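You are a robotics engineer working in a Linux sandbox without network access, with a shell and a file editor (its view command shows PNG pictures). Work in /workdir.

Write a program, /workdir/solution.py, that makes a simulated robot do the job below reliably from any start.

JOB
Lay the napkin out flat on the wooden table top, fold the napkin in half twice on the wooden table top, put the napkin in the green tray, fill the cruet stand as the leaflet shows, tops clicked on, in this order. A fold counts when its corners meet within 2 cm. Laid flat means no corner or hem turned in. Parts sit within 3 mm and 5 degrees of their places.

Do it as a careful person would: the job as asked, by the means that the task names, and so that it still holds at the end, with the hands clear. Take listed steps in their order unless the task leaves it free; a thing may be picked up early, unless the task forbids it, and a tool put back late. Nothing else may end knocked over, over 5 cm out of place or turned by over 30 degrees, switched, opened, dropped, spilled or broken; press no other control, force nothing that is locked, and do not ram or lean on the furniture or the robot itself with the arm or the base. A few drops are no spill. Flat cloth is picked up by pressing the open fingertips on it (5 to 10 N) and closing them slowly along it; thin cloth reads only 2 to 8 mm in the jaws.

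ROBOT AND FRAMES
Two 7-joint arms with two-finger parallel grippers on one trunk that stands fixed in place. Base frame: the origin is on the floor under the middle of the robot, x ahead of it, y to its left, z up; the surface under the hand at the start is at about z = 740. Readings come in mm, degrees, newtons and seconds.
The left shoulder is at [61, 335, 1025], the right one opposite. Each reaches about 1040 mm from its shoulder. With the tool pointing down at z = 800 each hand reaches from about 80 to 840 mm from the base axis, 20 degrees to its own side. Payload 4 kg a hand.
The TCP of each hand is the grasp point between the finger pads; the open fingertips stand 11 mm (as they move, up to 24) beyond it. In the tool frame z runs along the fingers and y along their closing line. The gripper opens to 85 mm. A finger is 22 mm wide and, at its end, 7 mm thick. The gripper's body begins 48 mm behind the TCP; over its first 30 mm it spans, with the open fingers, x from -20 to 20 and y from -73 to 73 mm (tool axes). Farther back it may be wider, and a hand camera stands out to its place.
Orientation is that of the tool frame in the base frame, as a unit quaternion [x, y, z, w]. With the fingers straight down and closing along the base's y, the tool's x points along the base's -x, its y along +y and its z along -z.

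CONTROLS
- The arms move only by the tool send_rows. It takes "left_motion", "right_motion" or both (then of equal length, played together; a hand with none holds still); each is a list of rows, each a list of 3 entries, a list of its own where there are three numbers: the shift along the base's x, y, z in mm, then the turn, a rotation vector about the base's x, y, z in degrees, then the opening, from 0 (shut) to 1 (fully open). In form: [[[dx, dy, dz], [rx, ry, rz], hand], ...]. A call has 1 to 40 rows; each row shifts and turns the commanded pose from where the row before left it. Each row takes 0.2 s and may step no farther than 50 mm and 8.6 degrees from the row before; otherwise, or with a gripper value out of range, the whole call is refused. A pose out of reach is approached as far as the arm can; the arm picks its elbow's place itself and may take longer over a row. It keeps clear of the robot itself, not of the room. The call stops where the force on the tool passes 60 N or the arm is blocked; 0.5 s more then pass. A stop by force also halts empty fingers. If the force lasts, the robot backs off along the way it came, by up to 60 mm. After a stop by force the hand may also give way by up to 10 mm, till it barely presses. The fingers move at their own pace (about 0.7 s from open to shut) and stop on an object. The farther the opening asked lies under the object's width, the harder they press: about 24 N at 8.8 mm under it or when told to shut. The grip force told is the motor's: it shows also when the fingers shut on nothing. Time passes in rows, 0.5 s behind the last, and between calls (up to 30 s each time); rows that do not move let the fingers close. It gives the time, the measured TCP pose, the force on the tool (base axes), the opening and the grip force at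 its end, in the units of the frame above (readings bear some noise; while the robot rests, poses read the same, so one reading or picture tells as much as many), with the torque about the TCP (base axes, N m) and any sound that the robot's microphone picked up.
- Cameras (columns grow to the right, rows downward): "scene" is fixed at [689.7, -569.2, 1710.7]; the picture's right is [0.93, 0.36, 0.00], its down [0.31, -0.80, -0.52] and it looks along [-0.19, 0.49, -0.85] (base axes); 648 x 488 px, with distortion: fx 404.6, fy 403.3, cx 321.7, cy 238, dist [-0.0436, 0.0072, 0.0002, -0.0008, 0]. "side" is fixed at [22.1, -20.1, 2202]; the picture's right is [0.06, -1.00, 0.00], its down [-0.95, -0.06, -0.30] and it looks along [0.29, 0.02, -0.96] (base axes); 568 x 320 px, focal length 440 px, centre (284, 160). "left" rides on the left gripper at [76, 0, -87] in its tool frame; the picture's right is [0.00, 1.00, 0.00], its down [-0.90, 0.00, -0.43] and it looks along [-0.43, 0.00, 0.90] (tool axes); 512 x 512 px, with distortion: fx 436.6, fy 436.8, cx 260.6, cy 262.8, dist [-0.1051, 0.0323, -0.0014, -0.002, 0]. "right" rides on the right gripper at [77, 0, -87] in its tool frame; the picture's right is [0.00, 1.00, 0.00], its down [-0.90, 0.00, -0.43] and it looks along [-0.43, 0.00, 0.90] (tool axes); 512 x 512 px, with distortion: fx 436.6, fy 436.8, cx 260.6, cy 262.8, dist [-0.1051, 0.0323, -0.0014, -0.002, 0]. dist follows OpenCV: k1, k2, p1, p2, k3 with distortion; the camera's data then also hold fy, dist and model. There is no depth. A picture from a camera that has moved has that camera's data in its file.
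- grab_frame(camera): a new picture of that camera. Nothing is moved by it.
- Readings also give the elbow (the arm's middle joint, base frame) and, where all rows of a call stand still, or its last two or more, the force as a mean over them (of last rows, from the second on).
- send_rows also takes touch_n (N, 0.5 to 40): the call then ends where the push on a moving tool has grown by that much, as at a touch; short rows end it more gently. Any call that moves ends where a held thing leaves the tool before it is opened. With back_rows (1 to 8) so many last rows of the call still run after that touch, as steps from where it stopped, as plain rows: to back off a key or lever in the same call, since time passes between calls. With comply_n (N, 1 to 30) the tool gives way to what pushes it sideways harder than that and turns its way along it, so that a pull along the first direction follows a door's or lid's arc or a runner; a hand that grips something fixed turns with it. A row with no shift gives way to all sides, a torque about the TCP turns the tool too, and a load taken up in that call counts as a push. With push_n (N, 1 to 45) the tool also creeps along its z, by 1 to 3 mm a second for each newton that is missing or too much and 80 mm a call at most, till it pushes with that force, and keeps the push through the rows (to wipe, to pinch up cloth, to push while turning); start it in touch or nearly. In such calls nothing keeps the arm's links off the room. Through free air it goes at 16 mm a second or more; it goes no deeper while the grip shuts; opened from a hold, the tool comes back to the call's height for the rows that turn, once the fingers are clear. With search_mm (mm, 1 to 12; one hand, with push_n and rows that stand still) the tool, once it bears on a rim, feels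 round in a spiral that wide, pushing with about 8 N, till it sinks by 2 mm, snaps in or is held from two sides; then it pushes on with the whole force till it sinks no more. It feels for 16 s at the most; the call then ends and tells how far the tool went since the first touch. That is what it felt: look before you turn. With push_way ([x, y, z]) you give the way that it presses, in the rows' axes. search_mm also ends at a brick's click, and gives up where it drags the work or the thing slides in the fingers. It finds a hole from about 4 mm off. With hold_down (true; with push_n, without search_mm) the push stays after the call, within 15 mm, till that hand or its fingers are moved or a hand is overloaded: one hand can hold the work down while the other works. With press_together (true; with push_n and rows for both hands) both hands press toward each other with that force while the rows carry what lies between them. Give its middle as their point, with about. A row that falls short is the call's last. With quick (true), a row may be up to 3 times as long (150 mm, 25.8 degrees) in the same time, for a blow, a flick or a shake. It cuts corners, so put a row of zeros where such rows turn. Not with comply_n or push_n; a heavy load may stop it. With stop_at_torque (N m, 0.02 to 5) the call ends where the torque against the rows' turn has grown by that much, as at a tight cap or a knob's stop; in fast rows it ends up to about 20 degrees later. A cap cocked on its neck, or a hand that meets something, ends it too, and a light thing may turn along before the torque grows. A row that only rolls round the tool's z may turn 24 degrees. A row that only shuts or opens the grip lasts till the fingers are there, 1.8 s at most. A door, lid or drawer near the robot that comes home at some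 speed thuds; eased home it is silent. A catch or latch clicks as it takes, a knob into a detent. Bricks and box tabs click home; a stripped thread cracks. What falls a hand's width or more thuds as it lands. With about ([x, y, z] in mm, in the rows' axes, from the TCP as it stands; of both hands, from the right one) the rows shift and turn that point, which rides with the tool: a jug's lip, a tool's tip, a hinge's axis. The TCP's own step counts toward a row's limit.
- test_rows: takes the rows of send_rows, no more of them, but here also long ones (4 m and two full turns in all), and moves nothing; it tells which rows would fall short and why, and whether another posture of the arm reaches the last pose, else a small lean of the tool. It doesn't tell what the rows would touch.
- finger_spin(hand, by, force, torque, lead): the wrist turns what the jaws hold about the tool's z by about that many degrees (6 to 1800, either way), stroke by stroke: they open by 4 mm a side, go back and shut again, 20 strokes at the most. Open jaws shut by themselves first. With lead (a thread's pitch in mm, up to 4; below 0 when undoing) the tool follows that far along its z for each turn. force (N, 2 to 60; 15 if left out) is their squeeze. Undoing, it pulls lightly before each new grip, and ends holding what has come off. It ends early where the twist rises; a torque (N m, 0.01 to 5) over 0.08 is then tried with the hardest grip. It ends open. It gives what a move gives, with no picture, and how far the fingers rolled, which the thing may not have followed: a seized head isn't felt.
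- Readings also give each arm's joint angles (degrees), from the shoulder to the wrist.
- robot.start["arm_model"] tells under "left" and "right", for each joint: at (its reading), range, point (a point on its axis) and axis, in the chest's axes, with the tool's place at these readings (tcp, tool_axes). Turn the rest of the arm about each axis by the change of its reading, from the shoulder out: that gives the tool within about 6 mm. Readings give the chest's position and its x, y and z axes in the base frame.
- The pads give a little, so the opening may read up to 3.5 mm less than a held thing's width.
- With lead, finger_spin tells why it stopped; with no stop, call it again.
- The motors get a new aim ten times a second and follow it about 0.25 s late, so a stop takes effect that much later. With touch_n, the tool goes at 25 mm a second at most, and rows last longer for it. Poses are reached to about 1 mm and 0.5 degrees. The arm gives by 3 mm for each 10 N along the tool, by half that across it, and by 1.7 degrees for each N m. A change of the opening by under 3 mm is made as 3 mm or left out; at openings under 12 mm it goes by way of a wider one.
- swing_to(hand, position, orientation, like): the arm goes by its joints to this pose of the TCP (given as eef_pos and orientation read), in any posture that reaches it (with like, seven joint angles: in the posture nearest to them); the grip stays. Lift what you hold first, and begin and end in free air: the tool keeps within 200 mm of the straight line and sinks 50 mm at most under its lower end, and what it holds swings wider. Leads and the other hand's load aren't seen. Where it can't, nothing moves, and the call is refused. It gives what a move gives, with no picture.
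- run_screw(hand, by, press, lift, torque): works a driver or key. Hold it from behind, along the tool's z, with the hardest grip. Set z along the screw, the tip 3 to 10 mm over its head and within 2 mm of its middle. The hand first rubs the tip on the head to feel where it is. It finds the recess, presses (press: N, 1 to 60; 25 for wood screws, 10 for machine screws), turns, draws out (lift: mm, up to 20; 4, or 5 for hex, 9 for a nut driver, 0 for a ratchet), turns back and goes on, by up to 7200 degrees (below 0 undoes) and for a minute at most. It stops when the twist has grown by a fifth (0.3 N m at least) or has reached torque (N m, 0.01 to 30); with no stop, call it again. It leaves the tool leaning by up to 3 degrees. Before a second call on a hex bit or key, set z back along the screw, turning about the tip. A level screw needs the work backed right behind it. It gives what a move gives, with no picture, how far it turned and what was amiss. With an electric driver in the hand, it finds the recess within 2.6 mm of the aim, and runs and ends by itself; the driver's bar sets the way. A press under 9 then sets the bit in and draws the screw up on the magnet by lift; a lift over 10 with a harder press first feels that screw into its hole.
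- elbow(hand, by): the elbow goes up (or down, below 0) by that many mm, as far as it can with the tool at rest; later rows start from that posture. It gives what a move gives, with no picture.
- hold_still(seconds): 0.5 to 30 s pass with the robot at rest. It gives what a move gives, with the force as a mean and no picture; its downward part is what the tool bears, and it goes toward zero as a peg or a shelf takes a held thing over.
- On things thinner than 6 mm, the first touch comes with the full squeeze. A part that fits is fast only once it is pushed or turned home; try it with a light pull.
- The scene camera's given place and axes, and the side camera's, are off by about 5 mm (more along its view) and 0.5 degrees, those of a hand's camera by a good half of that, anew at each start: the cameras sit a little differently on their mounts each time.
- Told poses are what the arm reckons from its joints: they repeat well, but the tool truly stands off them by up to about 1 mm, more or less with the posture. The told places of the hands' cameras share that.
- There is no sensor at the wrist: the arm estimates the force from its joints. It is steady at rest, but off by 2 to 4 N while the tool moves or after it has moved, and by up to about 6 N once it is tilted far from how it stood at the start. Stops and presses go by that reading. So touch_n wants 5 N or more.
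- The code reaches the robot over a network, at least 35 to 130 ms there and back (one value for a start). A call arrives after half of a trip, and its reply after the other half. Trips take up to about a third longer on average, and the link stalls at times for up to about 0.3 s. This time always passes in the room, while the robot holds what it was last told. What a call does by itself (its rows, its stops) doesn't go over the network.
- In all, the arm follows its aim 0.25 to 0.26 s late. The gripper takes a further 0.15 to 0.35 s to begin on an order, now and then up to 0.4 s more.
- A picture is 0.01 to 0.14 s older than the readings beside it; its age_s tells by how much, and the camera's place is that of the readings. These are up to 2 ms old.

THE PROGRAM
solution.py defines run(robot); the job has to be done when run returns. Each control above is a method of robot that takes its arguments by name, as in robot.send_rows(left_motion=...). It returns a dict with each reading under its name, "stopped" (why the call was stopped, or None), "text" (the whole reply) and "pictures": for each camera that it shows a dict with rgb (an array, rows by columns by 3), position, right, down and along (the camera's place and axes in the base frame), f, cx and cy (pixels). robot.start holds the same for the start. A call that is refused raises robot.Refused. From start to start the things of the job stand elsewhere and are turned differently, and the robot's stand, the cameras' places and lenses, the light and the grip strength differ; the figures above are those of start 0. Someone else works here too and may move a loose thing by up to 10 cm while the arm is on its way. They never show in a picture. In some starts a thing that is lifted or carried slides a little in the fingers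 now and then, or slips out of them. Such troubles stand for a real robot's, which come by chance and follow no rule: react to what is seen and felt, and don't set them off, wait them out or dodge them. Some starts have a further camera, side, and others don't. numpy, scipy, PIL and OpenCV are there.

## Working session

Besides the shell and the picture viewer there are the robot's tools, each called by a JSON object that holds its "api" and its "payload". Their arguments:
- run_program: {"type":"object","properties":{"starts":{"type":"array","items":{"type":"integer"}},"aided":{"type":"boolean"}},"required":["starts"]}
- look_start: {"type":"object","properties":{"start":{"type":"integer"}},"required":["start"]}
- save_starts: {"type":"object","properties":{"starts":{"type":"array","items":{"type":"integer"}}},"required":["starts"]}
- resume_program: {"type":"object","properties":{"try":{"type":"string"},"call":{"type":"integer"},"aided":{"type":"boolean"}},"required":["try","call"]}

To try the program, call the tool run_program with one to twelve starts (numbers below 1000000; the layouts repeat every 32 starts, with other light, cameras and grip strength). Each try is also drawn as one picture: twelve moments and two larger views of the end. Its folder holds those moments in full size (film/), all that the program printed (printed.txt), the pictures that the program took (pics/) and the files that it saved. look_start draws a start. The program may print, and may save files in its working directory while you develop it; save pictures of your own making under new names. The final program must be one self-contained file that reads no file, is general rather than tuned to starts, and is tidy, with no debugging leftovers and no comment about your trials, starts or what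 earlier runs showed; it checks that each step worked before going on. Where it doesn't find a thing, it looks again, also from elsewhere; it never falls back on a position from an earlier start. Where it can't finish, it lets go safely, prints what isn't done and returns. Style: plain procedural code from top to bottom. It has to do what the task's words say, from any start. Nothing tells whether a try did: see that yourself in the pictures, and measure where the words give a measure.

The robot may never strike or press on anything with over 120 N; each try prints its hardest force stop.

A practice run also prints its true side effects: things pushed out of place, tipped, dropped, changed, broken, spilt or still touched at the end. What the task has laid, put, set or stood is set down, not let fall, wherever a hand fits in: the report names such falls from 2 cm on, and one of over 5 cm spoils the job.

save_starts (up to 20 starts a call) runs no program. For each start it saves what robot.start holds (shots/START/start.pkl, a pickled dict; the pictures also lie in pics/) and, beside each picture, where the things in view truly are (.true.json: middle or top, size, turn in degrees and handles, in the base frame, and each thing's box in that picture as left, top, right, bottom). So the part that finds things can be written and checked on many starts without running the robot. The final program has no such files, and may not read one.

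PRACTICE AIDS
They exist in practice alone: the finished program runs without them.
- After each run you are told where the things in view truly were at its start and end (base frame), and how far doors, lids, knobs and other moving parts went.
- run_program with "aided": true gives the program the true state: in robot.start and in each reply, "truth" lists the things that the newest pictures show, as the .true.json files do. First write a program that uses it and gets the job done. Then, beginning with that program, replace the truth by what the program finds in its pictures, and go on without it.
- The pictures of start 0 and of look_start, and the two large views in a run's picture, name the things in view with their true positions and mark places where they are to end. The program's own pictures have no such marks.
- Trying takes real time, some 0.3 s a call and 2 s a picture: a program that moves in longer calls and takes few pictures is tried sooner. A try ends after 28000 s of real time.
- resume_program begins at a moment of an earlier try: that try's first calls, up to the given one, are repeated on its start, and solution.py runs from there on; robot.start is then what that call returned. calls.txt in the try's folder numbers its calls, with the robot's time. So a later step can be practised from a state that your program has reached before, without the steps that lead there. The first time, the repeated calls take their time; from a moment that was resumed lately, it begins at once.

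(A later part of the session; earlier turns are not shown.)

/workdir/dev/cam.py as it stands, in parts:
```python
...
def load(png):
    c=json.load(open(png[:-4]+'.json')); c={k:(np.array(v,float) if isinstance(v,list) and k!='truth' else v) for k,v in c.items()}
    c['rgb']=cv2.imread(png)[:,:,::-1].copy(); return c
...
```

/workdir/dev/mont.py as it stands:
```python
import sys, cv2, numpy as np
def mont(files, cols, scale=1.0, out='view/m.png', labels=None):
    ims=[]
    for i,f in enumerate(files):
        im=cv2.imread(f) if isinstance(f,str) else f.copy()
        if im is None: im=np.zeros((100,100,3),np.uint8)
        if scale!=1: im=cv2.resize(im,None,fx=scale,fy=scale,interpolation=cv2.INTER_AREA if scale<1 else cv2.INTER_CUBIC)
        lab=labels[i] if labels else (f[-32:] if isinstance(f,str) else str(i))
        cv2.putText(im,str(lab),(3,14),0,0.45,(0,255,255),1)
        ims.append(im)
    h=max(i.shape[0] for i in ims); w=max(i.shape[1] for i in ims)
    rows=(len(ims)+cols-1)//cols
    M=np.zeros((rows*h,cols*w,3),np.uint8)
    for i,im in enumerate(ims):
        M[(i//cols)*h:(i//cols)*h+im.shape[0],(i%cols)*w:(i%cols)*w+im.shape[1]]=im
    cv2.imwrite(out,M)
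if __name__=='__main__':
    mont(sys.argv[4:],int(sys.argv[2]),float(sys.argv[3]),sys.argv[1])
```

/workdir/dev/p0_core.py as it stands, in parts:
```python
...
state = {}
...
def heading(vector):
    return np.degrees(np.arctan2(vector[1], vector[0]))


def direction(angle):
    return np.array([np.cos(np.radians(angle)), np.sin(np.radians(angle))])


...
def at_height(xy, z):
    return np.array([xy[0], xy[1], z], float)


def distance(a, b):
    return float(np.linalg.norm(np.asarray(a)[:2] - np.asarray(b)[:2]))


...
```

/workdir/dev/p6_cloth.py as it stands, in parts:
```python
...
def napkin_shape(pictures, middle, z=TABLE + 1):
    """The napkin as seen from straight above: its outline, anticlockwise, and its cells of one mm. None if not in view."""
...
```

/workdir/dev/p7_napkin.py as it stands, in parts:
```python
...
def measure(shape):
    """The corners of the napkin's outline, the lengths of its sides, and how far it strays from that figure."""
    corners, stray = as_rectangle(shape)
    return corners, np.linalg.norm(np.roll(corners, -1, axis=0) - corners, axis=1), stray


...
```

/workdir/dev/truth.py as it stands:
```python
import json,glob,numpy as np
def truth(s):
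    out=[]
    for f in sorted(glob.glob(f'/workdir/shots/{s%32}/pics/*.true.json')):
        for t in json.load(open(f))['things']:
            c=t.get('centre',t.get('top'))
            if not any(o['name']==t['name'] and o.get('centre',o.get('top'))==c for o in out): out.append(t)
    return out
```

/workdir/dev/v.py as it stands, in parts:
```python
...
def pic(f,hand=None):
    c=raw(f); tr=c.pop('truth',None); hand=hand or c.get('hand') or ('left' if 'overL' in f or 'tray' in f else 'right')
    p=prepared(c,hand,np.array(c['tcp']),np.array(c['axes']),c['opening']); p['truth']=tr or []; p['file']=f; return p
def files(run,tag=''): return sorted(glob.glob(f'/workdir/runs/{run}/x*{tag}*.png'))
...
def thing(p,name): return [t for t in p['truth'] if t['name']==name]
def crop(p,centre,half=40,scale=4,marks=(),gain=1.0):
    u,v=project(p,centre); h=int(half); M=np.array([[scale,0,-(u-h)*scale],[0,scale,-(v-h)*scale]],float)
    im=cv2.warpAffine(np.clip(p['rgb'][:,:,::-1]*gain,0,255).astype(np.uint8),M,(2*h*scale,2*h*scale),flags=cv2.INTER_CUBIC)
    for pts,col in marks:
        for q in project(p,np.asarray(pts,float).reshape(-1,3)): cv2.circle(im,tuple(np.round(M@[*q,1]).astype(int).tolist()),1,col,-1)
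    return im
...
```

```bash
cd /workdir && sed -n 305,340p dev/p5_parts.py; cat dev/p8_job.py; sed -n 1,72p dev/xlib.py
```

```text
        if travel("right", point + UP * 35, axes):
            raise Lost
        move("right", point + UP * 12, speed=10)
        move("right", point, speed=5, touch_n=8)
        if position("right")[2] > point[2] + 4:
            raise Lost
        set_grip(["right"], [0])
        if abs(opening("right") - 50.5) > 4:
            raise Lost
        hold = position("right")[2] - stand["foot"][2]
        load = np.array([(x, y, hold - 16, 15) for x in range(-80, 81, 16) for y in range(-80, 81, 16) if abs(x) + abs(y) <= 80], float)
        carry_on(shift(["right"], UP * 16, 8))
        for spot in free_spots(stand["foot"], 94, ["stand"], 105)[:200:20]:
            if travel("right", spot + UP * (hold + 16), axes, 20, ["stand"], load) != OUT_OF_REACH:
                break
        shift(["right"], UP * (TABLE + hold - 8 - position("right")[2]), 4, touch_n=6)
        stand["foot"] = position("right") - UP * hold
        set_grip(["right"], [62])
        withdraw("right", 50)
    raise Unfinished("the stand could not be set aside")


def fill_stand():
    """The leaflet's order: cruets, shakers, pourers, tops."""
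    survey()
    persist(park_stand)
    for name in KINDS:
        persist(mount, name)


# ---------------------------------------------------------------- the job

def clear_work_area():
    """Moves the bottles and the stand out of the strip where the napkin is to be spread."""
    if "stand" not in state:
        uncover_stand()
        rest("left")
    for name in KINDS:
        persist(park_part, name)
    uncover_stand()
    rest("left")
    persist(park_stand)


import time, json, traceback
LOG=open('log.txt','w'); JL=open('joints.txt','w')
np.set_printoptions(suppress=True,linewidth=170,precision=1)
def log(*a):
    print(*a,file=LOG,flush=True)
X={'n':0,'calls':0,'truth':{},'tag':''}
class Spy:
    def __init__(s,robot): s.r=robot; s.start=robot.start; s.Refused=robot.Refused
    def __getattr__(s,name):
        def call(**k):
            r=getattr(s.r,name)(**k); X['calls']+=1
            if 'right_eef_pos' in r: print(X['calls'],name,r['clock'],*(f"{h[0]} {np.round(r[h+'_eef_pos'])} {np.round(r[h+'_joint angles'])}" for h in HANDS),file=JL,flush=True)
            if name=='grab_frame':
                X['n']+=1; h=k['camera']; p=r['pictures'][h]; f=f"x{X['n']:03d}_{X['tag']}"; X['file']=f
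                cv2.imwrite(f+'.png',p['rgb'][:,:,::-1]); d={a:(v.tolist() if hasattr(v,'tolist') else v) for a,v in p.items() if a!='rgb'}
                if h in HANDS: d.update(hand=h,tcp=position(h).tolist(),axes=orientation(h).tolist(),opening=opening(h))
                d['truth']=X['last']=r.get('truth') or []; json.dump(d,open(f+'.json','w'))
            elif name=='send_rows':
                hs=[h for h in HANDS if h+'_motion' in k]; o={a:v for a,v in k.items() if 'motion' not in a}
                extra=[l for l in r['text'].split('\n') if l.startswith(('heard','the right tool','the left tool')) or 'short' in l]
                if o or r['stopped'] or extra or X.get('all') or (len(k[hs[0]+'_motion'])==1 and not any(k[hs[0]+'_motion'][0][0])):
                    log(f"    c{X['calls']} t{r['clock']:.0f}",*(f"{h[0]}{np.array(r[h+'_eef_pos'])} F{np.array(r[h+'_contact_force']).round()} o{r[h+'_opening']}" for h in hs),o or '',(r['stopped'] or '').split(':',1)[-1][:46],[e[:130] for e in extra] or '',reading(hs[0],'joint angles').round() if 'short' in r['text'] else '')
            elif name=='test_rows' and 'fall short' in r['text']: log('    test:',r['text'][:170].replace('\n',' ').replace('(1 is at the shoulder)',''),reading([h for h in HANDS if h+'_motion' in k][0],'joint angles').round())
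            elif name=='elbow': log('    elbow',reading(k['hand'],'joint angles').round(),'->',np.round(r[k['hand']+'_joint angles']))
            return r
        return call
def true_of(name):
    return [t for t in X.get('last',[]) if t['name']=={'pourer':'pourer','top':'shaker top'}.get(KINDS.get(name),{'stand':'cruet stand'}.get(name,name))]
def short(a):
    if isinstance(a,dict): return a.get('name','{}')
    if isinstance(a,(float,np.floating)): return f'{a:.0f}'
    return a if isinstance(a,(str,int,bool)) else ''
def trace(name,after=None):
    f=globals()[name]
    def g(*a,**k):
        old=X['tag']; X['tag']=(name+'-'+str(short(a[0]) if a else '')).replace(' ','-').strip('-')
        if not after: log(f"{name} {' '.join(str(short(x)) for x in a)} c{X['calls']} t{state['reply']['clock']:.0f}")
        try: r=f(*a,**k)
        except Lost: log('  LOST in',name); raise
        finally: X['tag']=old
        if after: after(r,*a)
        return r
    g.__name__=name; globals()[name]=g
def a_locate(r,name,yaw):
    s=state[name]; c=s['foot']+s['axis']*height_of(name)/2; T=true_of(name); t=min(T,key=lambda t:distance(t['centre'],c)) if T else None
    log('  locate',name,X['file'][:4],c.round(),f"tilt {tilt_of(s['axis']):.0f} to {heading(s['axis']):.0f} s{s['score']:.2f}",*(('err',c-t['centre'],'tilt',t['tilt']) if t else ()))
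def a_stand(r,yaw,*a):
    s=state['stand']; T=true_of('stand')
    log('  stand',X['file'][:4],s['foot'].round(),f"s{s['score']:.2f}",*(('err',s['foot']+13*UP-T[0]['centre'],round(wrap(s['yaw']-T[0]['yaw'],90),1)) if T else ()))
    if not a and state['placed']:
        n=state['placed'][-1]; c=seat_of(n)+UP*height_of(n)/2; T=true_of(n)
        if T: t=min(T,key=lambda t:distance(t['centre'],c)); log('  PLACED',n,'true-seat',t['centre']-c,'tilt',t['tilt'])
def a_take(r,name,up): log('  took',name,*(('foot',r['foot'],'pitch',round(np.degrees(np.arctan2(r['axis'][0],-r['axis'][2]))),'gf',state['reply']['right_gripper_force']) if r else ('NONE',)))
def xinit(robot):
    state.update(robot=Spy(robot),reply=robot.start,cameras={},placed=[],clicks=0,random=np.random.default_rng(0),grip={h:(85.0 if robot.start[h+'_opening']>80 else 0.0 if robot.start[h+'_opening']<9 else robot.start[h+'_opening']) for h in HANDS})
    for n in('survey','set_aside','lay_ready','recover','mount','park_stand','fit_in','press_home','first_look'): trace(n)
    trace('locate',a_locate); trace('locate_stand',a_stand); trace('take',a_take); X['t0']=time.time()
def guarded(f,*a):
    try: f(*a); log('DONE',f.__name__,f"t{state['reply']['clock']:.0f} real {time.time()-X['t0']:.0f}"); return True
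    except Unfinished as e: log('UNFINISHED',f.__name__,e)
    except Exception: log('CRASH',traceback.format_exc()[-900:])

def plan_png(shape,tag,marks=()):
    p=shape['picture']; o=np.arange(-200,200,1.0); mid=(shape['outline'].min(0)+shape['outline'].max(0))/2; P=np.stack(np.meshgrid(mid[0]-o,mid[1]-o,[741.],indexing='ij'),-1)[:,:,0]
    im=cv2.remap(p['rgb'][:,:,::-1].copy(),project(p,P).astype(np.float32),None,cv2.INTER_CUBIC); px=lambda q:(int(round(mid[1]-q[1]+200)),int(round(mid[0]-q[0]+200)))
    for q in shape['outline'][::5]: cv2.circle(im,px(q),0,(255,255,0),-1)
    for i,q in enumerate(shape['truth'].get('own_corners',[])): cv2.putText(im,str(i),px(q),0,0.45,(255,0,0),2); cv2.circle(im,px(q),2,(255,0,0),-1)
    for a,b,col in marks: cv2.line(im,px(a),px(b),col,2)
    cv2.putText(im,tag,(4,392),0,0.6,(0,255,255),2); cv2.imwrite(shape['file'],im)
def a_see(shape,*a):
```

```bash
cd /workdir && ls runs; grep -v '^    c' runs/024_start66/log.txt | cut -c1-220 | head -90; nproc
```

```text
003_start0
004_start0
005_start0
006_start1
006_start13
006_start4
006_start6
007_start2
008_start2
009_start2
010_start2
011_start2
012_start2
013_start2
014_start2
015_start2
016_start2
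017_start2
018_start2
019_start2
020_start0
020_start1
020_start15
020_start16
020_start17
020_start20
020_start26
020_start4
020_start5
020_start6
020_start8
020_start9
021_start32
021_start39
021_start41
021_start46
021_start49
021_start53
021_start55
021_start56
021_start58
021_start63
022_start34
023_start32
023_start36
023_start41
023_start46
023_start49
023_start53
023_start56
023_start58
024_start64
024_start66
025_start66
026_start66
027_start66
028_start66
029_start66
030_start66
031_start66
032_start66
033_start66
034_start66
035_start66
036_start66
first_look  c0 t0
survey   c6 t10
  locate oil cruet x005 [ 474. -260.  794.] tilt 0 to 0 s0.80 err [-1.1 -0.3  0. ] tilt 0
  took oil cruet foot [-0.2 -0.  67.9] pitch 0 gf 34.6
set_aside oil cruet 50 c22 t27
  locate cheese shaker x006 [ 481. -365.  784.] tilt 0 to 0 s0.76 err [-0.7  0.2  0. ] tilt 0
  took cheese shaker foot [ 0.4 -0.  58.7] pitch 0 gf 34.9
set_aside cheese shaker 50 c37 t43
uncover_stand  c42 t48
  SEE n007.png 0.35  st53 sides [170. 188. 198. 229.] z [ 1. 48.  1.  1.] top 788.0 mid [ 404. -143.]
park_stand  c50 t64
  stand x008 [ 309. -381.  748.] s0.47 err [0.6 0.5 0. ] -0.8
  stand x009 [ 306. -716.  740.] s0.47 err [-0.4 -1.   0. ] 0.2
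middle [ 462.  -101.3]
  SEE n010.png 0.35  st25 sides [195. 122. 203. 258.] z [ 1. 48.  1.  1.] top 788.0 mid [ 409. -152.]
spread {} 0 c72 t90
  corners 0.49(11):2/3 0.43(10):1/58 0.39(01):1/16 0.21(11):3/24 0.18(01):0/66
  pinch True 38 l yaw -52 lean 24 o2.8 r yaw 40 lean 0 o2.0
  laid [ 655. -101.] [ 320. -101.] span 216 l o3.1 err 5 r o2.0 err 1
  SEE n012.png 0.47  st26 sides [137. 308. 250. 218.] z [ 7.  4.  1. 15.] top 766.0 mid [373. -93.]
spread {} 0 c94 t136
  corners 0.44(10):0/49 0.41(11):3/12 0.35(11):1/123 0.28(01):0/20 0.24(11):2/62
  pinch True 38 l yaw -62 lean 6 o2.0 r yaw 22 lean 0 o2.0
  laid [ 655. -101.] [ 320. -101.] span 220 l o2.0 err 1 r o2.0 err 2
  SEE n014.png 0.54  st62 sides [294. 314. 245. 101.] z [ 8.  1.  1. 14.] top 775.0 mid [ 388. -157.]
spread {} 0 c116 t172
  corners 0.66(11):2/1 0.41(11):3/69 0.31(01):1/54 0.15(10):0/22 0.10(10):3/98
  pinch True 38 l yaw 45 lean 0 o3.1 r yaw 5 lean 0 o2.0
  laid [ 269. -101.] [ 604. -101.] span 271 l o3.1 err 3 r o2.0 err 2
  SEE n016.png 0.4  st54 sides [203.  93. 211. 377.] z [19.  1.  1. 14.] top 767.0 mid [531. -77.]
spread {} 0 c136 t212
  corners 0.67(10):1/0 0.50(00):0/5 0.43(10):3/53 0.19(11):2/1 0.13(11):3/20
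  pinch True 38 l yaw -108 lean 0 o2.0 r yaw -46 lean 0 o2.0
  laid [ 655. -101.] [ 320. -101.] span 206 l o2.0 err 1 r o2.0 err 2
  SEE n017.png 0.92  st20 sides [293. 286. 314. 315.] z [8. 1. 1. 4.] top 757.0 mid [ 460. -105.]
smooth {}  c155 t250
  SEE n018.png 0.96  st7 sides [313. 304. 308. 305.] z [1. 1. 1. 9.] top 749.0 mid [ 456. -103.]
fold_first  c172 t275
  pinch True 38 l yaw -2 lean 0 o2.0 r yaw -2 lean 0 o1.7
  laid [ 462. -241.] [462.  24.] span 284 l o2.0 err 1 r o1.7 err 1
  SEE n019.png 0.49 gaps 13,21 st14 sides [313. 155. 318. 151.] z [1. 2. 3. 1.] top 760.0 mid [468. -38.]
fold1 False
fold_second  c188 t306
  pinch True 56 l yaw 95 lean 0 o3.9 r yaw -85 lean 12 o2.8
  laid [317. -38.] [587. -38.] span 111 l o3.9 err 1 r o2.8 err 1
  SEE n020.png 0.26 gap 34 st12 sides [154. 160. 172. 156.] z [5. 3. 1. 4.] top 771.0 mid [527. -44.]
fold2 False
put_in_tray  c204 t344
    test: left hand would fall short: row 10 (row 10: the arm would meet the other arm; short by 13.0 mm and 4.0 degrees; another posture of the arm reaches the last pose) right ha [ 58.  20.   5.  75.  20.  71. -57.]
    test: left hand would fall short: row 9, 10 (row 9: the arm would meet the other arm; short by 6.0 mm and 3.0 degrees; another posture of the arm reaches the last pose) right h [ 58.  20.   5.  75.  20.  71. -57.]
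    test: left hand would fall short: row 17, 18 (row 17: the arm would meet the other arm; short by 35.0 mm and 0.0 degrees; another posture of the arm reaches the last pose) righ [ 58.  20.   5.  75.  20.  71. -57.]
  pinch False 44 l yaw -90 lean 14 o44.5 r yaw 90 lean 8 o44.5
  SEE n022.png 0.26 gap 34 st11 sides [151. 154. 170. 156.] z [5. 3. 1. 4.] top 771.0 mid [526. -43.]
tray (np.False_, None)
DONE job t359 real 1138
DONE rest t362 real 1144
2
```

```bash
cd /workdir && for r in 026 028 029 031 032 033 034 035 036; do echo == $r; grep -v '^    c' runs/${r}_start66/log.txt | grep -E 'PEEK|own|SEE|xpinch' | cut -c1-170; done
```

```text
== 026
  SEE n001.png 0.5 gaps 6,8 st7 sides [316. 156. 317. 155.] z [1. 1. 6. 1.] top 755.0 mid [462. -41.]
  xpinch l yaw 90 lean 0 o2.0 r yaw -90 lean 12 o2.8
  PEEK pinch x002 [[325, -103, 1], [341, -112, 1], [598, -124, 2], [601, -115, 1]] top 768.0 [2.0, 2.8]
  SEE n003.png 0.27 gap 30 st12 sides [176. 152. 159. 165.] z [1. 1. 1. 2.] top 764.0 mid [528. -42.]
  own [[444, -111, 1], [462, -122, 1], [459, -116, 1], [442, -100, 2]]
== 028
  SEE n001.png 0.5 gaps 6,8 st7 sides [316. 156. 317. 155.] z [1. 1. 6. 1.] top 755.0 mid [462. -41.]
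  xpinch l yaw 90 lean 14 o2.5
  PEEK p1 x002 [[307, -94, 1], [311, -97, 2], [619, -103, 5], [613, -103, 1]] top 766.0 [2.5, 84.8]
  PEEK tent x003 [[324, -78, 1], [327, -83, 1], [601, -91, 4], [595, -92, 1]] top 837.0 [2.5, 84.8]
  PEEK over x004 [[324, -78, 1], [328, -83, 1], [601, -91, 4], [595, -92, 1]] top 837.0 [2.5, 36.4]
  PEEK p2 x005 [[339, -85, 1], [349, -91, 2], [584, -105, 3], [586, -96, 1]] top 836.0 [2.5, 3.6]
  SEE n006.png 0.26 gap 31 st14 sides [158. 152. 157. 171.] z [ 1.  2.  1. 11.] top 761.0 mid [536. -52.]
  own [[475, -134, 1], [472, -131, 2], [499, -147, 1], [494, -140, 11]]
== 029
  SEE n001.png 0.5 gaps 6,8 st7 sides [316. 156. 317. 155.] z [1. 1. 6. 1.] top 755.0 mid [462. -41.]
  xpinch l yaw 90 lean 14 o2.5
  PEEK p1 x002 [[307, -93, 1], [311, -96, 2], [619, -102, 5], [613, -101, 1]] top 768.0 [2.5, 84.8]
  PEEK tent x003 [[325, -81, 1], [328, -86, 1], [602, -91, 4], [595, -92, 1]] top 836.0 [2.5, 84.8]
  PEEK over x004 [[325, -81, 1], [328, -86, 1], [602, -91, 4], [595, -92, 1]] top 836.0 [2.5, 36.1]
  PEEK p2 x005 [[337, -86, 1], [342, -91, 1], [576, -113, 2], [583, -99, 1]] top 836.0 [2.5, 3.6]
  PEEK hang x007 [[310, -120, 48], [305, -127, 57], [349, -142, 56], [345, -122, 50]] top 932.0 [2.5, 3.1]
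  PEEK lay x008 [[357, -121, 14], [352, -129, 23], [399, -137, 17], [389, -119, 12]] top 896.0 [2.5, 3.1]
  PEEK lay x009 [[396, -126, 1], [393, -129, 4], [421, -145, 1], [411, -132, 8]] top 867.0 [2.5, 3.1]
  PEEK lay x010 [[420, -129, 1], [422, -129, 1], [445, -146, 1], [437, -134, 8]] top 825.0 [2.5, 3.1]
  PEEK lay x011 [[474, -132, 5], [476, -133, 6], [484, -145, 1], [479, -135, 6]] top 776.0 [2.8, 3.1]
  PEEK laid x012 [[474, -132, 5], [476, -133, 6], [484, -145, 1], [479, -135, 6]] top 776.0 [2.8, 3.1]
  SEE n013.png 0.26 gap 18 st14 sides [155. 156. 158. 169.] z [2. 4. 1. 4.] top 767.0 mid [533. -55.]
  own [[469, -131, 2], [471, -132, 4], [482, -144, 1], [476, -135, 4]]
== 031
  SEE n001.png 0.5 gaps 6,8 st7 sides [316. 156. 317. 155.] z [1. 1. 6. 1.] top 755.0 mid [462. -41.]
  xpinch l yaw 90 lean 6 o3.1
  PEEK p1 x002 [[304, -83, 1], [309, -87, 2], [618, -90, 5], [613, -92, 1]] top 769.0 [3.1, 84.8]
  PEEK tent x003 [[316, -72, 1], [320, -77, 2], [609, -81, 4], [604, -84, 1]] top 840.0 [3.1, 84.8]
  PEEK over x004 [[316, -72, 1], [320, -77, 2], [609, -81, 4], [604, -84, 1]] top 838.0 [3.1, 39.5]
  PEEK p2 x005 [[325, -82, 1], [337, -91, 2], [588, -91, 4], [587, -88, 1]] top 836.0 [3.1, 2.8]
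  PEEK hang x006 [[294, -110, 21], [277, -121, 61], [330, -131, 48], [313, -109, 46]] top 928.0 [3.1, 2.8]
  PEEK laid x007 [[447, -124, 1], [473, -130, 2], [491, -139, 1], [492, -133, 7]] top 771.0 [3.6, 2.8]
  SEE n008.png 0.26 gap 48 st12 sides [177. 156. 153. 160.] z [1. 2. 1. 7.] top 769.0 mid [525. -50.]
  own [[445, -123, 1], [470, -129, 2], [490, -139, 1], [490, -134, 7]]
  PEEK pinch x009 [[423, -106, 1], [449, -119, 4], [463, -132, 1], [463, -125, 10]] top 779.0 [3.6, 2.8]
  PEEK hang x010 [[201, 193, 69], [196, 175, 95], [223, 152, 89], [208, 158, 91]] top 984.0 [3.6, 2.8]
  PEEK laid x011 [[256, 183, 6], [280, 164, 9], [291, 150, 6], [289, 154, 17]] top 785.0 [3.6, 2.8]
  SEE n012.png 0.27 gap 48 st25 sides [181. 167. 138. 176.] z [ 6.  9.  6. 17.] top 769.0 mid [349. 228.]
  own [[254, 183, 6], [279, 164, 9], [289, 150, 6], [287, 153, 17]]
== 032
  SEE n001.png 0.5 gaps 6,8 st7 sides [316. 156. 317. 155.] z [1. 1. 6. 1.] top 755.0 mid [462. -41.]
  xpinch l yaw 90 lean 8 o2.5
  PEEK tent x002 [[328, -77, 1], [332, -82, 1], [599, -90, 4], [592, -92, 1]] top 842.0 [2.5, 84.8]
  PEEK over x003 [[331, -78, 1], [336, -84, 1], [596, -91, 4], [590, -92, 1]] top 842.0 [2.5, 54.0]
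  PEEK p2 x004 [[354, -92, 1], [365, -101, 1], [572, -104, 4], [571, -99, 1]] top 842.0 [2.5, 10.9]
  PEEK hang x005 [[299, -127, 49], [293, -118, 64], [329, -135, 58], [327, -127, 46]] top 938.0 [2.5, 8.7]
  PEEK laid x006 [[471, -135, 6], [489, -136, 3], [479, -135, 1], [470, -132, 5]] top 788.0 [2.5, 3.1]
  SEE n007.png 0.26 gap 18 st7 sides [164. 150. 156. 162.] z [5. 3. 1. 5.] top 759.0 mid [540. -49.]
  own [[471, -134, 5], [488, -135, 3], [479, -135, 1], [470, -131, 5]]
== 033
  SEE n001.png 0.5 gaps 6,8 st7 sides [316. 156. 317. 155.] z [1. 1. 6. 1.] top 755.0 mid [462. -41.]
  xpinch l yaw 90 lean 8 o2.5
  PEEK tent x002 [[328, -77, 1], [331, -81, 1], [600, -90, 5], [593, -91, 1]] top 841.0 [2.5, 84.8]
  PEEK over x003 [[329, -77, 1], [333, -83, 1], [599, -91, 4], [593, -91, 1]] top 841.0 [2.5, 54.0]
  PEEK p2 x004 [[349, -89, 1], [358, -97, 1], [568, -107, 4], [571, -101, 1]] top 841.0 [2.5, 3.1]
  PEEK p2b x005 [[347, -87, 1], [355, -96, 1], [570, -107, 5], [572, -100, 1]] top 841.0 [2.5, 2.8]
  PEEK hang x006 [[305, -122, 30], [299, -129, 50], [338, -132, 46], [327, -119, 28]] top 931.0 [2.5, 2.8]
  PEEK laid x007 [[454, -124, 2], [473, -133, 3], [482, -137, 1], [459, -125, 2]] top 781.0 [2.5, 2.8]
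  SEE n008.png 0.27 gap 31 st9 sides [177. 155. 154. 157.] z [2. 3. 1. 1.] top 766.0 mid [535. -52.]
  own [[454, -124, 2], [473, -133, 3], [482, -137, 1], [459, -125, 1]]
== 034
  SEE n001.png 0.5 gaps 6,8 st7 sides [316. 156. 317. 155.] z [1. 1. 6. 1.] top 755.0 mid [462. -41.]
  xpinch l yaw 90 lean 8 o2.5
  PEEK tent x002 [[348, -83, 1], [351, -89, 1], [574, -102, 3], [568, -103, 1]] top 865.0 [2.5, 84.8]
  PEEK over x003 [[353, -86, 1], [357, -92, 1], [570, -105, 3], [565, -104, 1]] top 865.0 [2.5, 66.1]
  PEEK p2 x004 [[381, -105, 1], [385, -112, 1], [538, -122, 7], [541, -114, 1]] top 864.0 [2.5, 2.8]
  PEEK hang x005 [[313, -153, 71], [300, -148, 86], [332, -159, 88], [323, -147, 71]] top 964.0 [2.5, 3.1]
  PEEK laid x006 [[495, -154, 5], [506, -151, 7], [513, -159, 1], [495, -149, 5]] top 814.0 [2.5, 3.1]
  SEE n007.png 0.26 gap 22 st10 sides [171. 149. 154. 160.] z [3. 4. 1. 2.] top 765.0 mid [553. -65.]
  own [[496, -158, 3], [509, -156, 4], [515, -161, 1], [495, -153, 2]]
== 035
  SEE n001.png 0.5 gaps 6,8 st7 sides [316. 156. 317. 155.] z [1. 1. 6. 1.] top 755.0 mid [462. -41.]
  xpinch l yaw 90 lean 8 o2.5
  PEEK tent x002 [[327, -77, 1], [331, -82, 1], [601, -90, 4], [595, -91, 1]] top 839.0 [2.5, 84.8]
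  PEEK over x003 [[327, -78, 1], [331, -82, 1], [599, -91, 3], [592, -92, 1]] top 838.0 [2.5, 36.4]
  PEEK p2 x004 [[337, -85, 1], [341, -89, 1], [584, -100, 3], [582, -97, 1]] top 839.0 [2.5, 3.6]
  PEEK hang x005 [[309, -112, 27], [300, -112, 36], [356, -119, 37], [339, -110, 26]] top 924.0 [2.5, 3.6]
  PEEK laid x006 [[443, -113, 1], [448, -117, 6], [466, -126, 1], [451, -115, 2]] top 781.0 [2.8, 3.6]
  SEE n007.png 0.26 gap 26 st7 sides [159. 154. 159. 158.] z [1. 6. 1. 3.] top 767.0 mid [522. -44.]
  own [[442, -111, 1], [446, -115, 6], [464, -125, 1], [449, -113, 3]]
== 036
  SEE n001.png 0.5 gaps 6,8 st7 sides [316. 156. 317. 155.] z [1. 1. 6. 1.] top 755.0 mid [462. -41.]
  xpinch l yaw 90 lean 8 o2.5
  PEEK tent x002 [[326, -77, 1], [330, -82, 1], [603, -90, 4], [596, -91, 1]] top 838.0 [2.5, 84.8]
  PEEK over x003 [[327, -77, 1], [331, -82, 1], [600, -91, 4], [594, -91, 1]] top 838.0 [2.5, 36.4]
  PEEK p2 x004 [[348, -91, 1], [354, -96, 2], [584, -101, 4], [581, -98, 1]] top 838.0 [2.5, 3.1]
  PEEK hang x005 [[314, -116, 26], [313, -118, 40], [347, -124, 34], [338, -116, 27]] top 923.0 [2.5, 3.1]
  PEEK laid x006 [[420, -122, 4], [432, -125, 5], [431, -126, 1], [421, -121, 3]] top 780.0 [2.5, 3.1]
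  PEEK laid2 x007 [[464, -119, 2], [477, -122, 4], [473, -122, 1], [466, -118, 1]] top 777.0 [2.5, 3.1]
  SEE n008.png 0.25 gap 12 st10 sides [153. 153. 158. 156.] z [2. 5. 1. 2.] top 758.0 mid [532. -42.]
  own [[462, -118, 2], [468, -121, 5], [473, -123, 1], [466, -118, 2]]
```

```bash
cd /workdir && for r in runs/022_* runs/023_*; do echo "$r mounts $(grep -c '^mount' $r/log.txt) placed $(grep -c PLACED $r/log.txt) press $(grep -c '^press_home' $r/log.txt) snaps $(grep -c snap $r/log.txt) lost $(grep -c 'LOST' $r/log.txt) $(grep -E 'DONE|UNFIN|CRASH' $r/log.txt | tr '\n' ' ' | cut -c1-150)"; done; cat dev/v.py; python3 - <<'E'
import json,glob
f=sorted(glob.glob('/workdir/runs/036_start66/x*.json'))[-1]; d=json.load(open(f)); print([t for t in d['truth'] if t['name']=='napkin'])
E
```

```text
runs/022_start34 mounts 17 placed 4 press 1 snaps 1 lost 21 DONE persist t134 real 333 DONE persist t158 real 385 DONE persist t184 real 439 DONE persist t206 real 485 UNFINISHED persist the hand cannot get at 
runs/023_start32 mounts 8 placed 8 press 4 snaps 4 lost 0 DONE persist t141 real 291 DONE persist t186 real 356 DONE persist t208 real 395 DONE persist t228 real 427 DONE persist t277 real 521 DONE persist t3
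runs/023_start36 mounts 9 placed 7 press 3 snaps 2 lost 2 DONE persist t106 real 263 DONE persist t130 real 303 DONE persist t159 real 349 DONE persist t182 real 388 DONE persist t236 real 490 UNFINISHED pers
runs/023_start41 mounts 0 placed 0 press 0 snaps 0 lost 5 UNFINISHED parts park stand failed again and again DONE rest t207 real 390 
runs/023_start46 mounts 10 placed 5 press 1 snaps 1 lost 4 DONE persist t139 real 306 DONE persist t163 real 343 DONE persist t218 real 422 DONE persist t242 real 460 DONE persist t277 real 521 UNFINISHED pers
runs/023_start49 mounts 9 placed 3 press 0 snaps 0 lost 2 DONE persist t143 real 279 DONE persist t166 real 310 DONE persist t190 real 345 UNFINISHED persist not found: chili shaker UNFINISHED persist a thing
runs/023_start53 mounts 8 placed 8 press 3 snaps 3 lost 0 DONE persist t111 real 260 DONE persist t133 real 295 DONE persist t156 real 333 DONE persist t176 real 364 DONE persist t211 real 420 DONE persist t2
runs/023_start56 mounts 11 placed 7 press 3 snaps 3 lost 7 DONE persist t151 real 336 DONE persist t202 real 409 DONE persist t225 real 445 DONE persist t272 real 524 DONE persist t323 real 623 UNFINISHED pers
runs/023_start58 mounts 9 placed 7 press 4 snaps 3 lost 2 DONE persist t162 real 362 DONE persist t203 real 431 DONE persist t225 real 467 UNFINISHED persist the chili shaker was not found DONE persist t352 r
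import glob,json,numpy as np,cv2,sys,time
src=''.join(open(f).read() for f in sorted(glob.glob('/workdir/dev/p[0-8]*.py')))
exec(src,globals())
RUNS=sorted({p.split('/')[-1] for p in glob.glob('/workdir/runs/020_*')},key=lambda r:int(r.split('start')[1]))
def raw(f):
    c=json.load(open(f[:-4]+'.json')); c['rgb']=cv2.imread(f)[:,:,::-1].copy(); return c
def pic(f,hand=None):
    c=raw(f); tr=c.pop('truth',None); hand=hand or c.get('hand') or ('left' if 'overL' in f or 'tray' in f else 'right')
    p=prepared(c,hand,np.array(c['tcp']),np.array(c['axes']),c['opening']); p['truth']=tr or []; p['file']=f; return p
def files(run,tag=''): return sorted(glob.glob(f'/workdir/runs/{run}/x*{tag}*.png'))
def begin(run):
    state.clear(); state['cameras']={}
    return [pic(f) for f in files(run,'over')]
def thing(p,name): return [t for t in p['truth'] if t['name']==name]
def crop(p,centre,half=40,scale=4,marks=(),gain=1.0):
    u,v=project(p,centre); h=int(half); M=np.array([[scale,0,-(u-h)*scale],[0,scale,-(v-h)*scale]],float)
    im=cv2.warpAffine(np.clip(p['rgb'][:,:,::-1]*gain,0,255).astype(np.uint8),M,(2*h*scale,2*h*scale),flags=cv2.INTER_CUBIC)
    for pts,col in marks:
        for q in project(p,np.asarray(pts,float).reshape(-1,3)): cv2.circle(im,tuple(np.round(M@[*q,1]).astype(int).tolist()),1,col,-1)
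    return im
from mont import mont
from truth import truth
np.set_printoptions(suppress=True,linewidth=170,precision=1)
def tr0(run,name): return [t for t in truth(int(run.split('start')[1])) if t['name']==name]
def fixtures(P):
    b=state['board']=find_patch(P,'grey',BOARD,748,np.array([500,-375]),160,[-4,0,4])
    state['tray']=find_patch(P,'tray',TRAY,760,b['foot'][:2]+[-80,610],120,range(-20,21,5)); state['leaflet']=find_leaflet(P)
[{'name': 'napkin', 'centre': [534.0, -44.0, 744.0], 'corners': [[465.0, 35.0, 741.0], [462.0, -118.0, 742.0], [610.0, -114.0, 741.0], [607.0, 35.0, 754.0]], 'top_z': 758.0, 'own_corners': [[462.0, -118.0, 742.0], [468.0, -121.0, 745.0], [473.0, -123.0, 741.0], [466.0, -118.0, 742.0]], 'lies_open': 0.25}]
```

```bash
cd /workdir && cat > dev/t9.py <<'E'
exec(open('/workdir/dev/v.py').read())
ims=[]
for r in '026 028 029 031 032 033 034 035 036'.split():
    run=r+'_start66'; state.clear(); state['cameras']={}
    for k,v in (('board',(425,-425,0)),('tray',(331,219,0)),('leaflet',(660,-259,-3))): state[k]={'foot':np.array([v[0],v[1],740.]),'yaw':v[2]}
    F=[f for f in files(run) if json.load(open(f[:-4]+'.json')).get('hand')=='left' and json.load(open(f[:-4]+'.json'))['opening']>80]
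    pic(F[0]); p=pic(F[1]); C=np.array(thing(p,'napkin')[0]['own_corners']); gap=max(distance(a,b) for a in C for b in C)
    s=napkin_shape([p],C[0,:2]+[75,75]); c,sides,stray=measure(s)
    L=s['outline'][np.linalg.norm(s['outline']-c[0],axis=1)<60]; o=heading(c[0]-c[2]); out=[]
    for a in (27,31,35,39):
        T=L[np.argmax(L@direction(o+np.array([-a,a])),axis=0)]; out.append(round(distance(*T)))
    ang=heading(c[3]-c[0])-heading(c[1]-c[0])
    print(r,round(gap),out,'notch',round(np.linalg.norm(L-c[0],axis=1).min(),1),'angle',round(ang,1),sides)
    ims.append(crop(p,at_height(c[0]+[25,25],741),50,3,[(C,(255,0,0)),(np.c_[L,0*L[:,0]+741][::4],(255,255,0))]))
cv2.imwrite('/workdir/view/a.png',np.vstack([np.hstack(ims[:5]),np.hstack(ims[5:]+[ims[0]*0])]))
E
cd dev && python3 t9.py
```

```text
026 30 [25, 29, 29, 30] notch 10.1 angle 86.8 [175.9 152.8 158.6 164.3]
028 31 [33, 35, 35, 51] notch 18.0 angle 84.2 [158.7 151.7 157.  171.6]
029 18 [23, 26, 45, 51] notch 16.4 angle 85.7 [155.2 155.7 158.2 168.9]
031 48 [51, 53, 55, 59] notch 14.0 angle 83.4 [179.8 156.2 151.9 159.6]
032 18 [5, 7, 21, 36] notch 5.6 angle 86.1 [164.9 151.6 155.7 160.9]
033 31 [26, 26, 37, 44] notch 11.6 angle 84.4 [176.8 155.3 154.  157.5]
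034 22 [4, 25, 29, 36] notch 10.2 angle 83.6 [171.1 150.  154.4 159.1]
035 26 [31, 31, 31, 31] notch 10.4 angle 86.4 [158.9 153.8 158.5 158.3]
036 12 [10, 11, 11, 44] notch 5.7 angle 90.8 [152.5 153.3 158.3 155.8]
```

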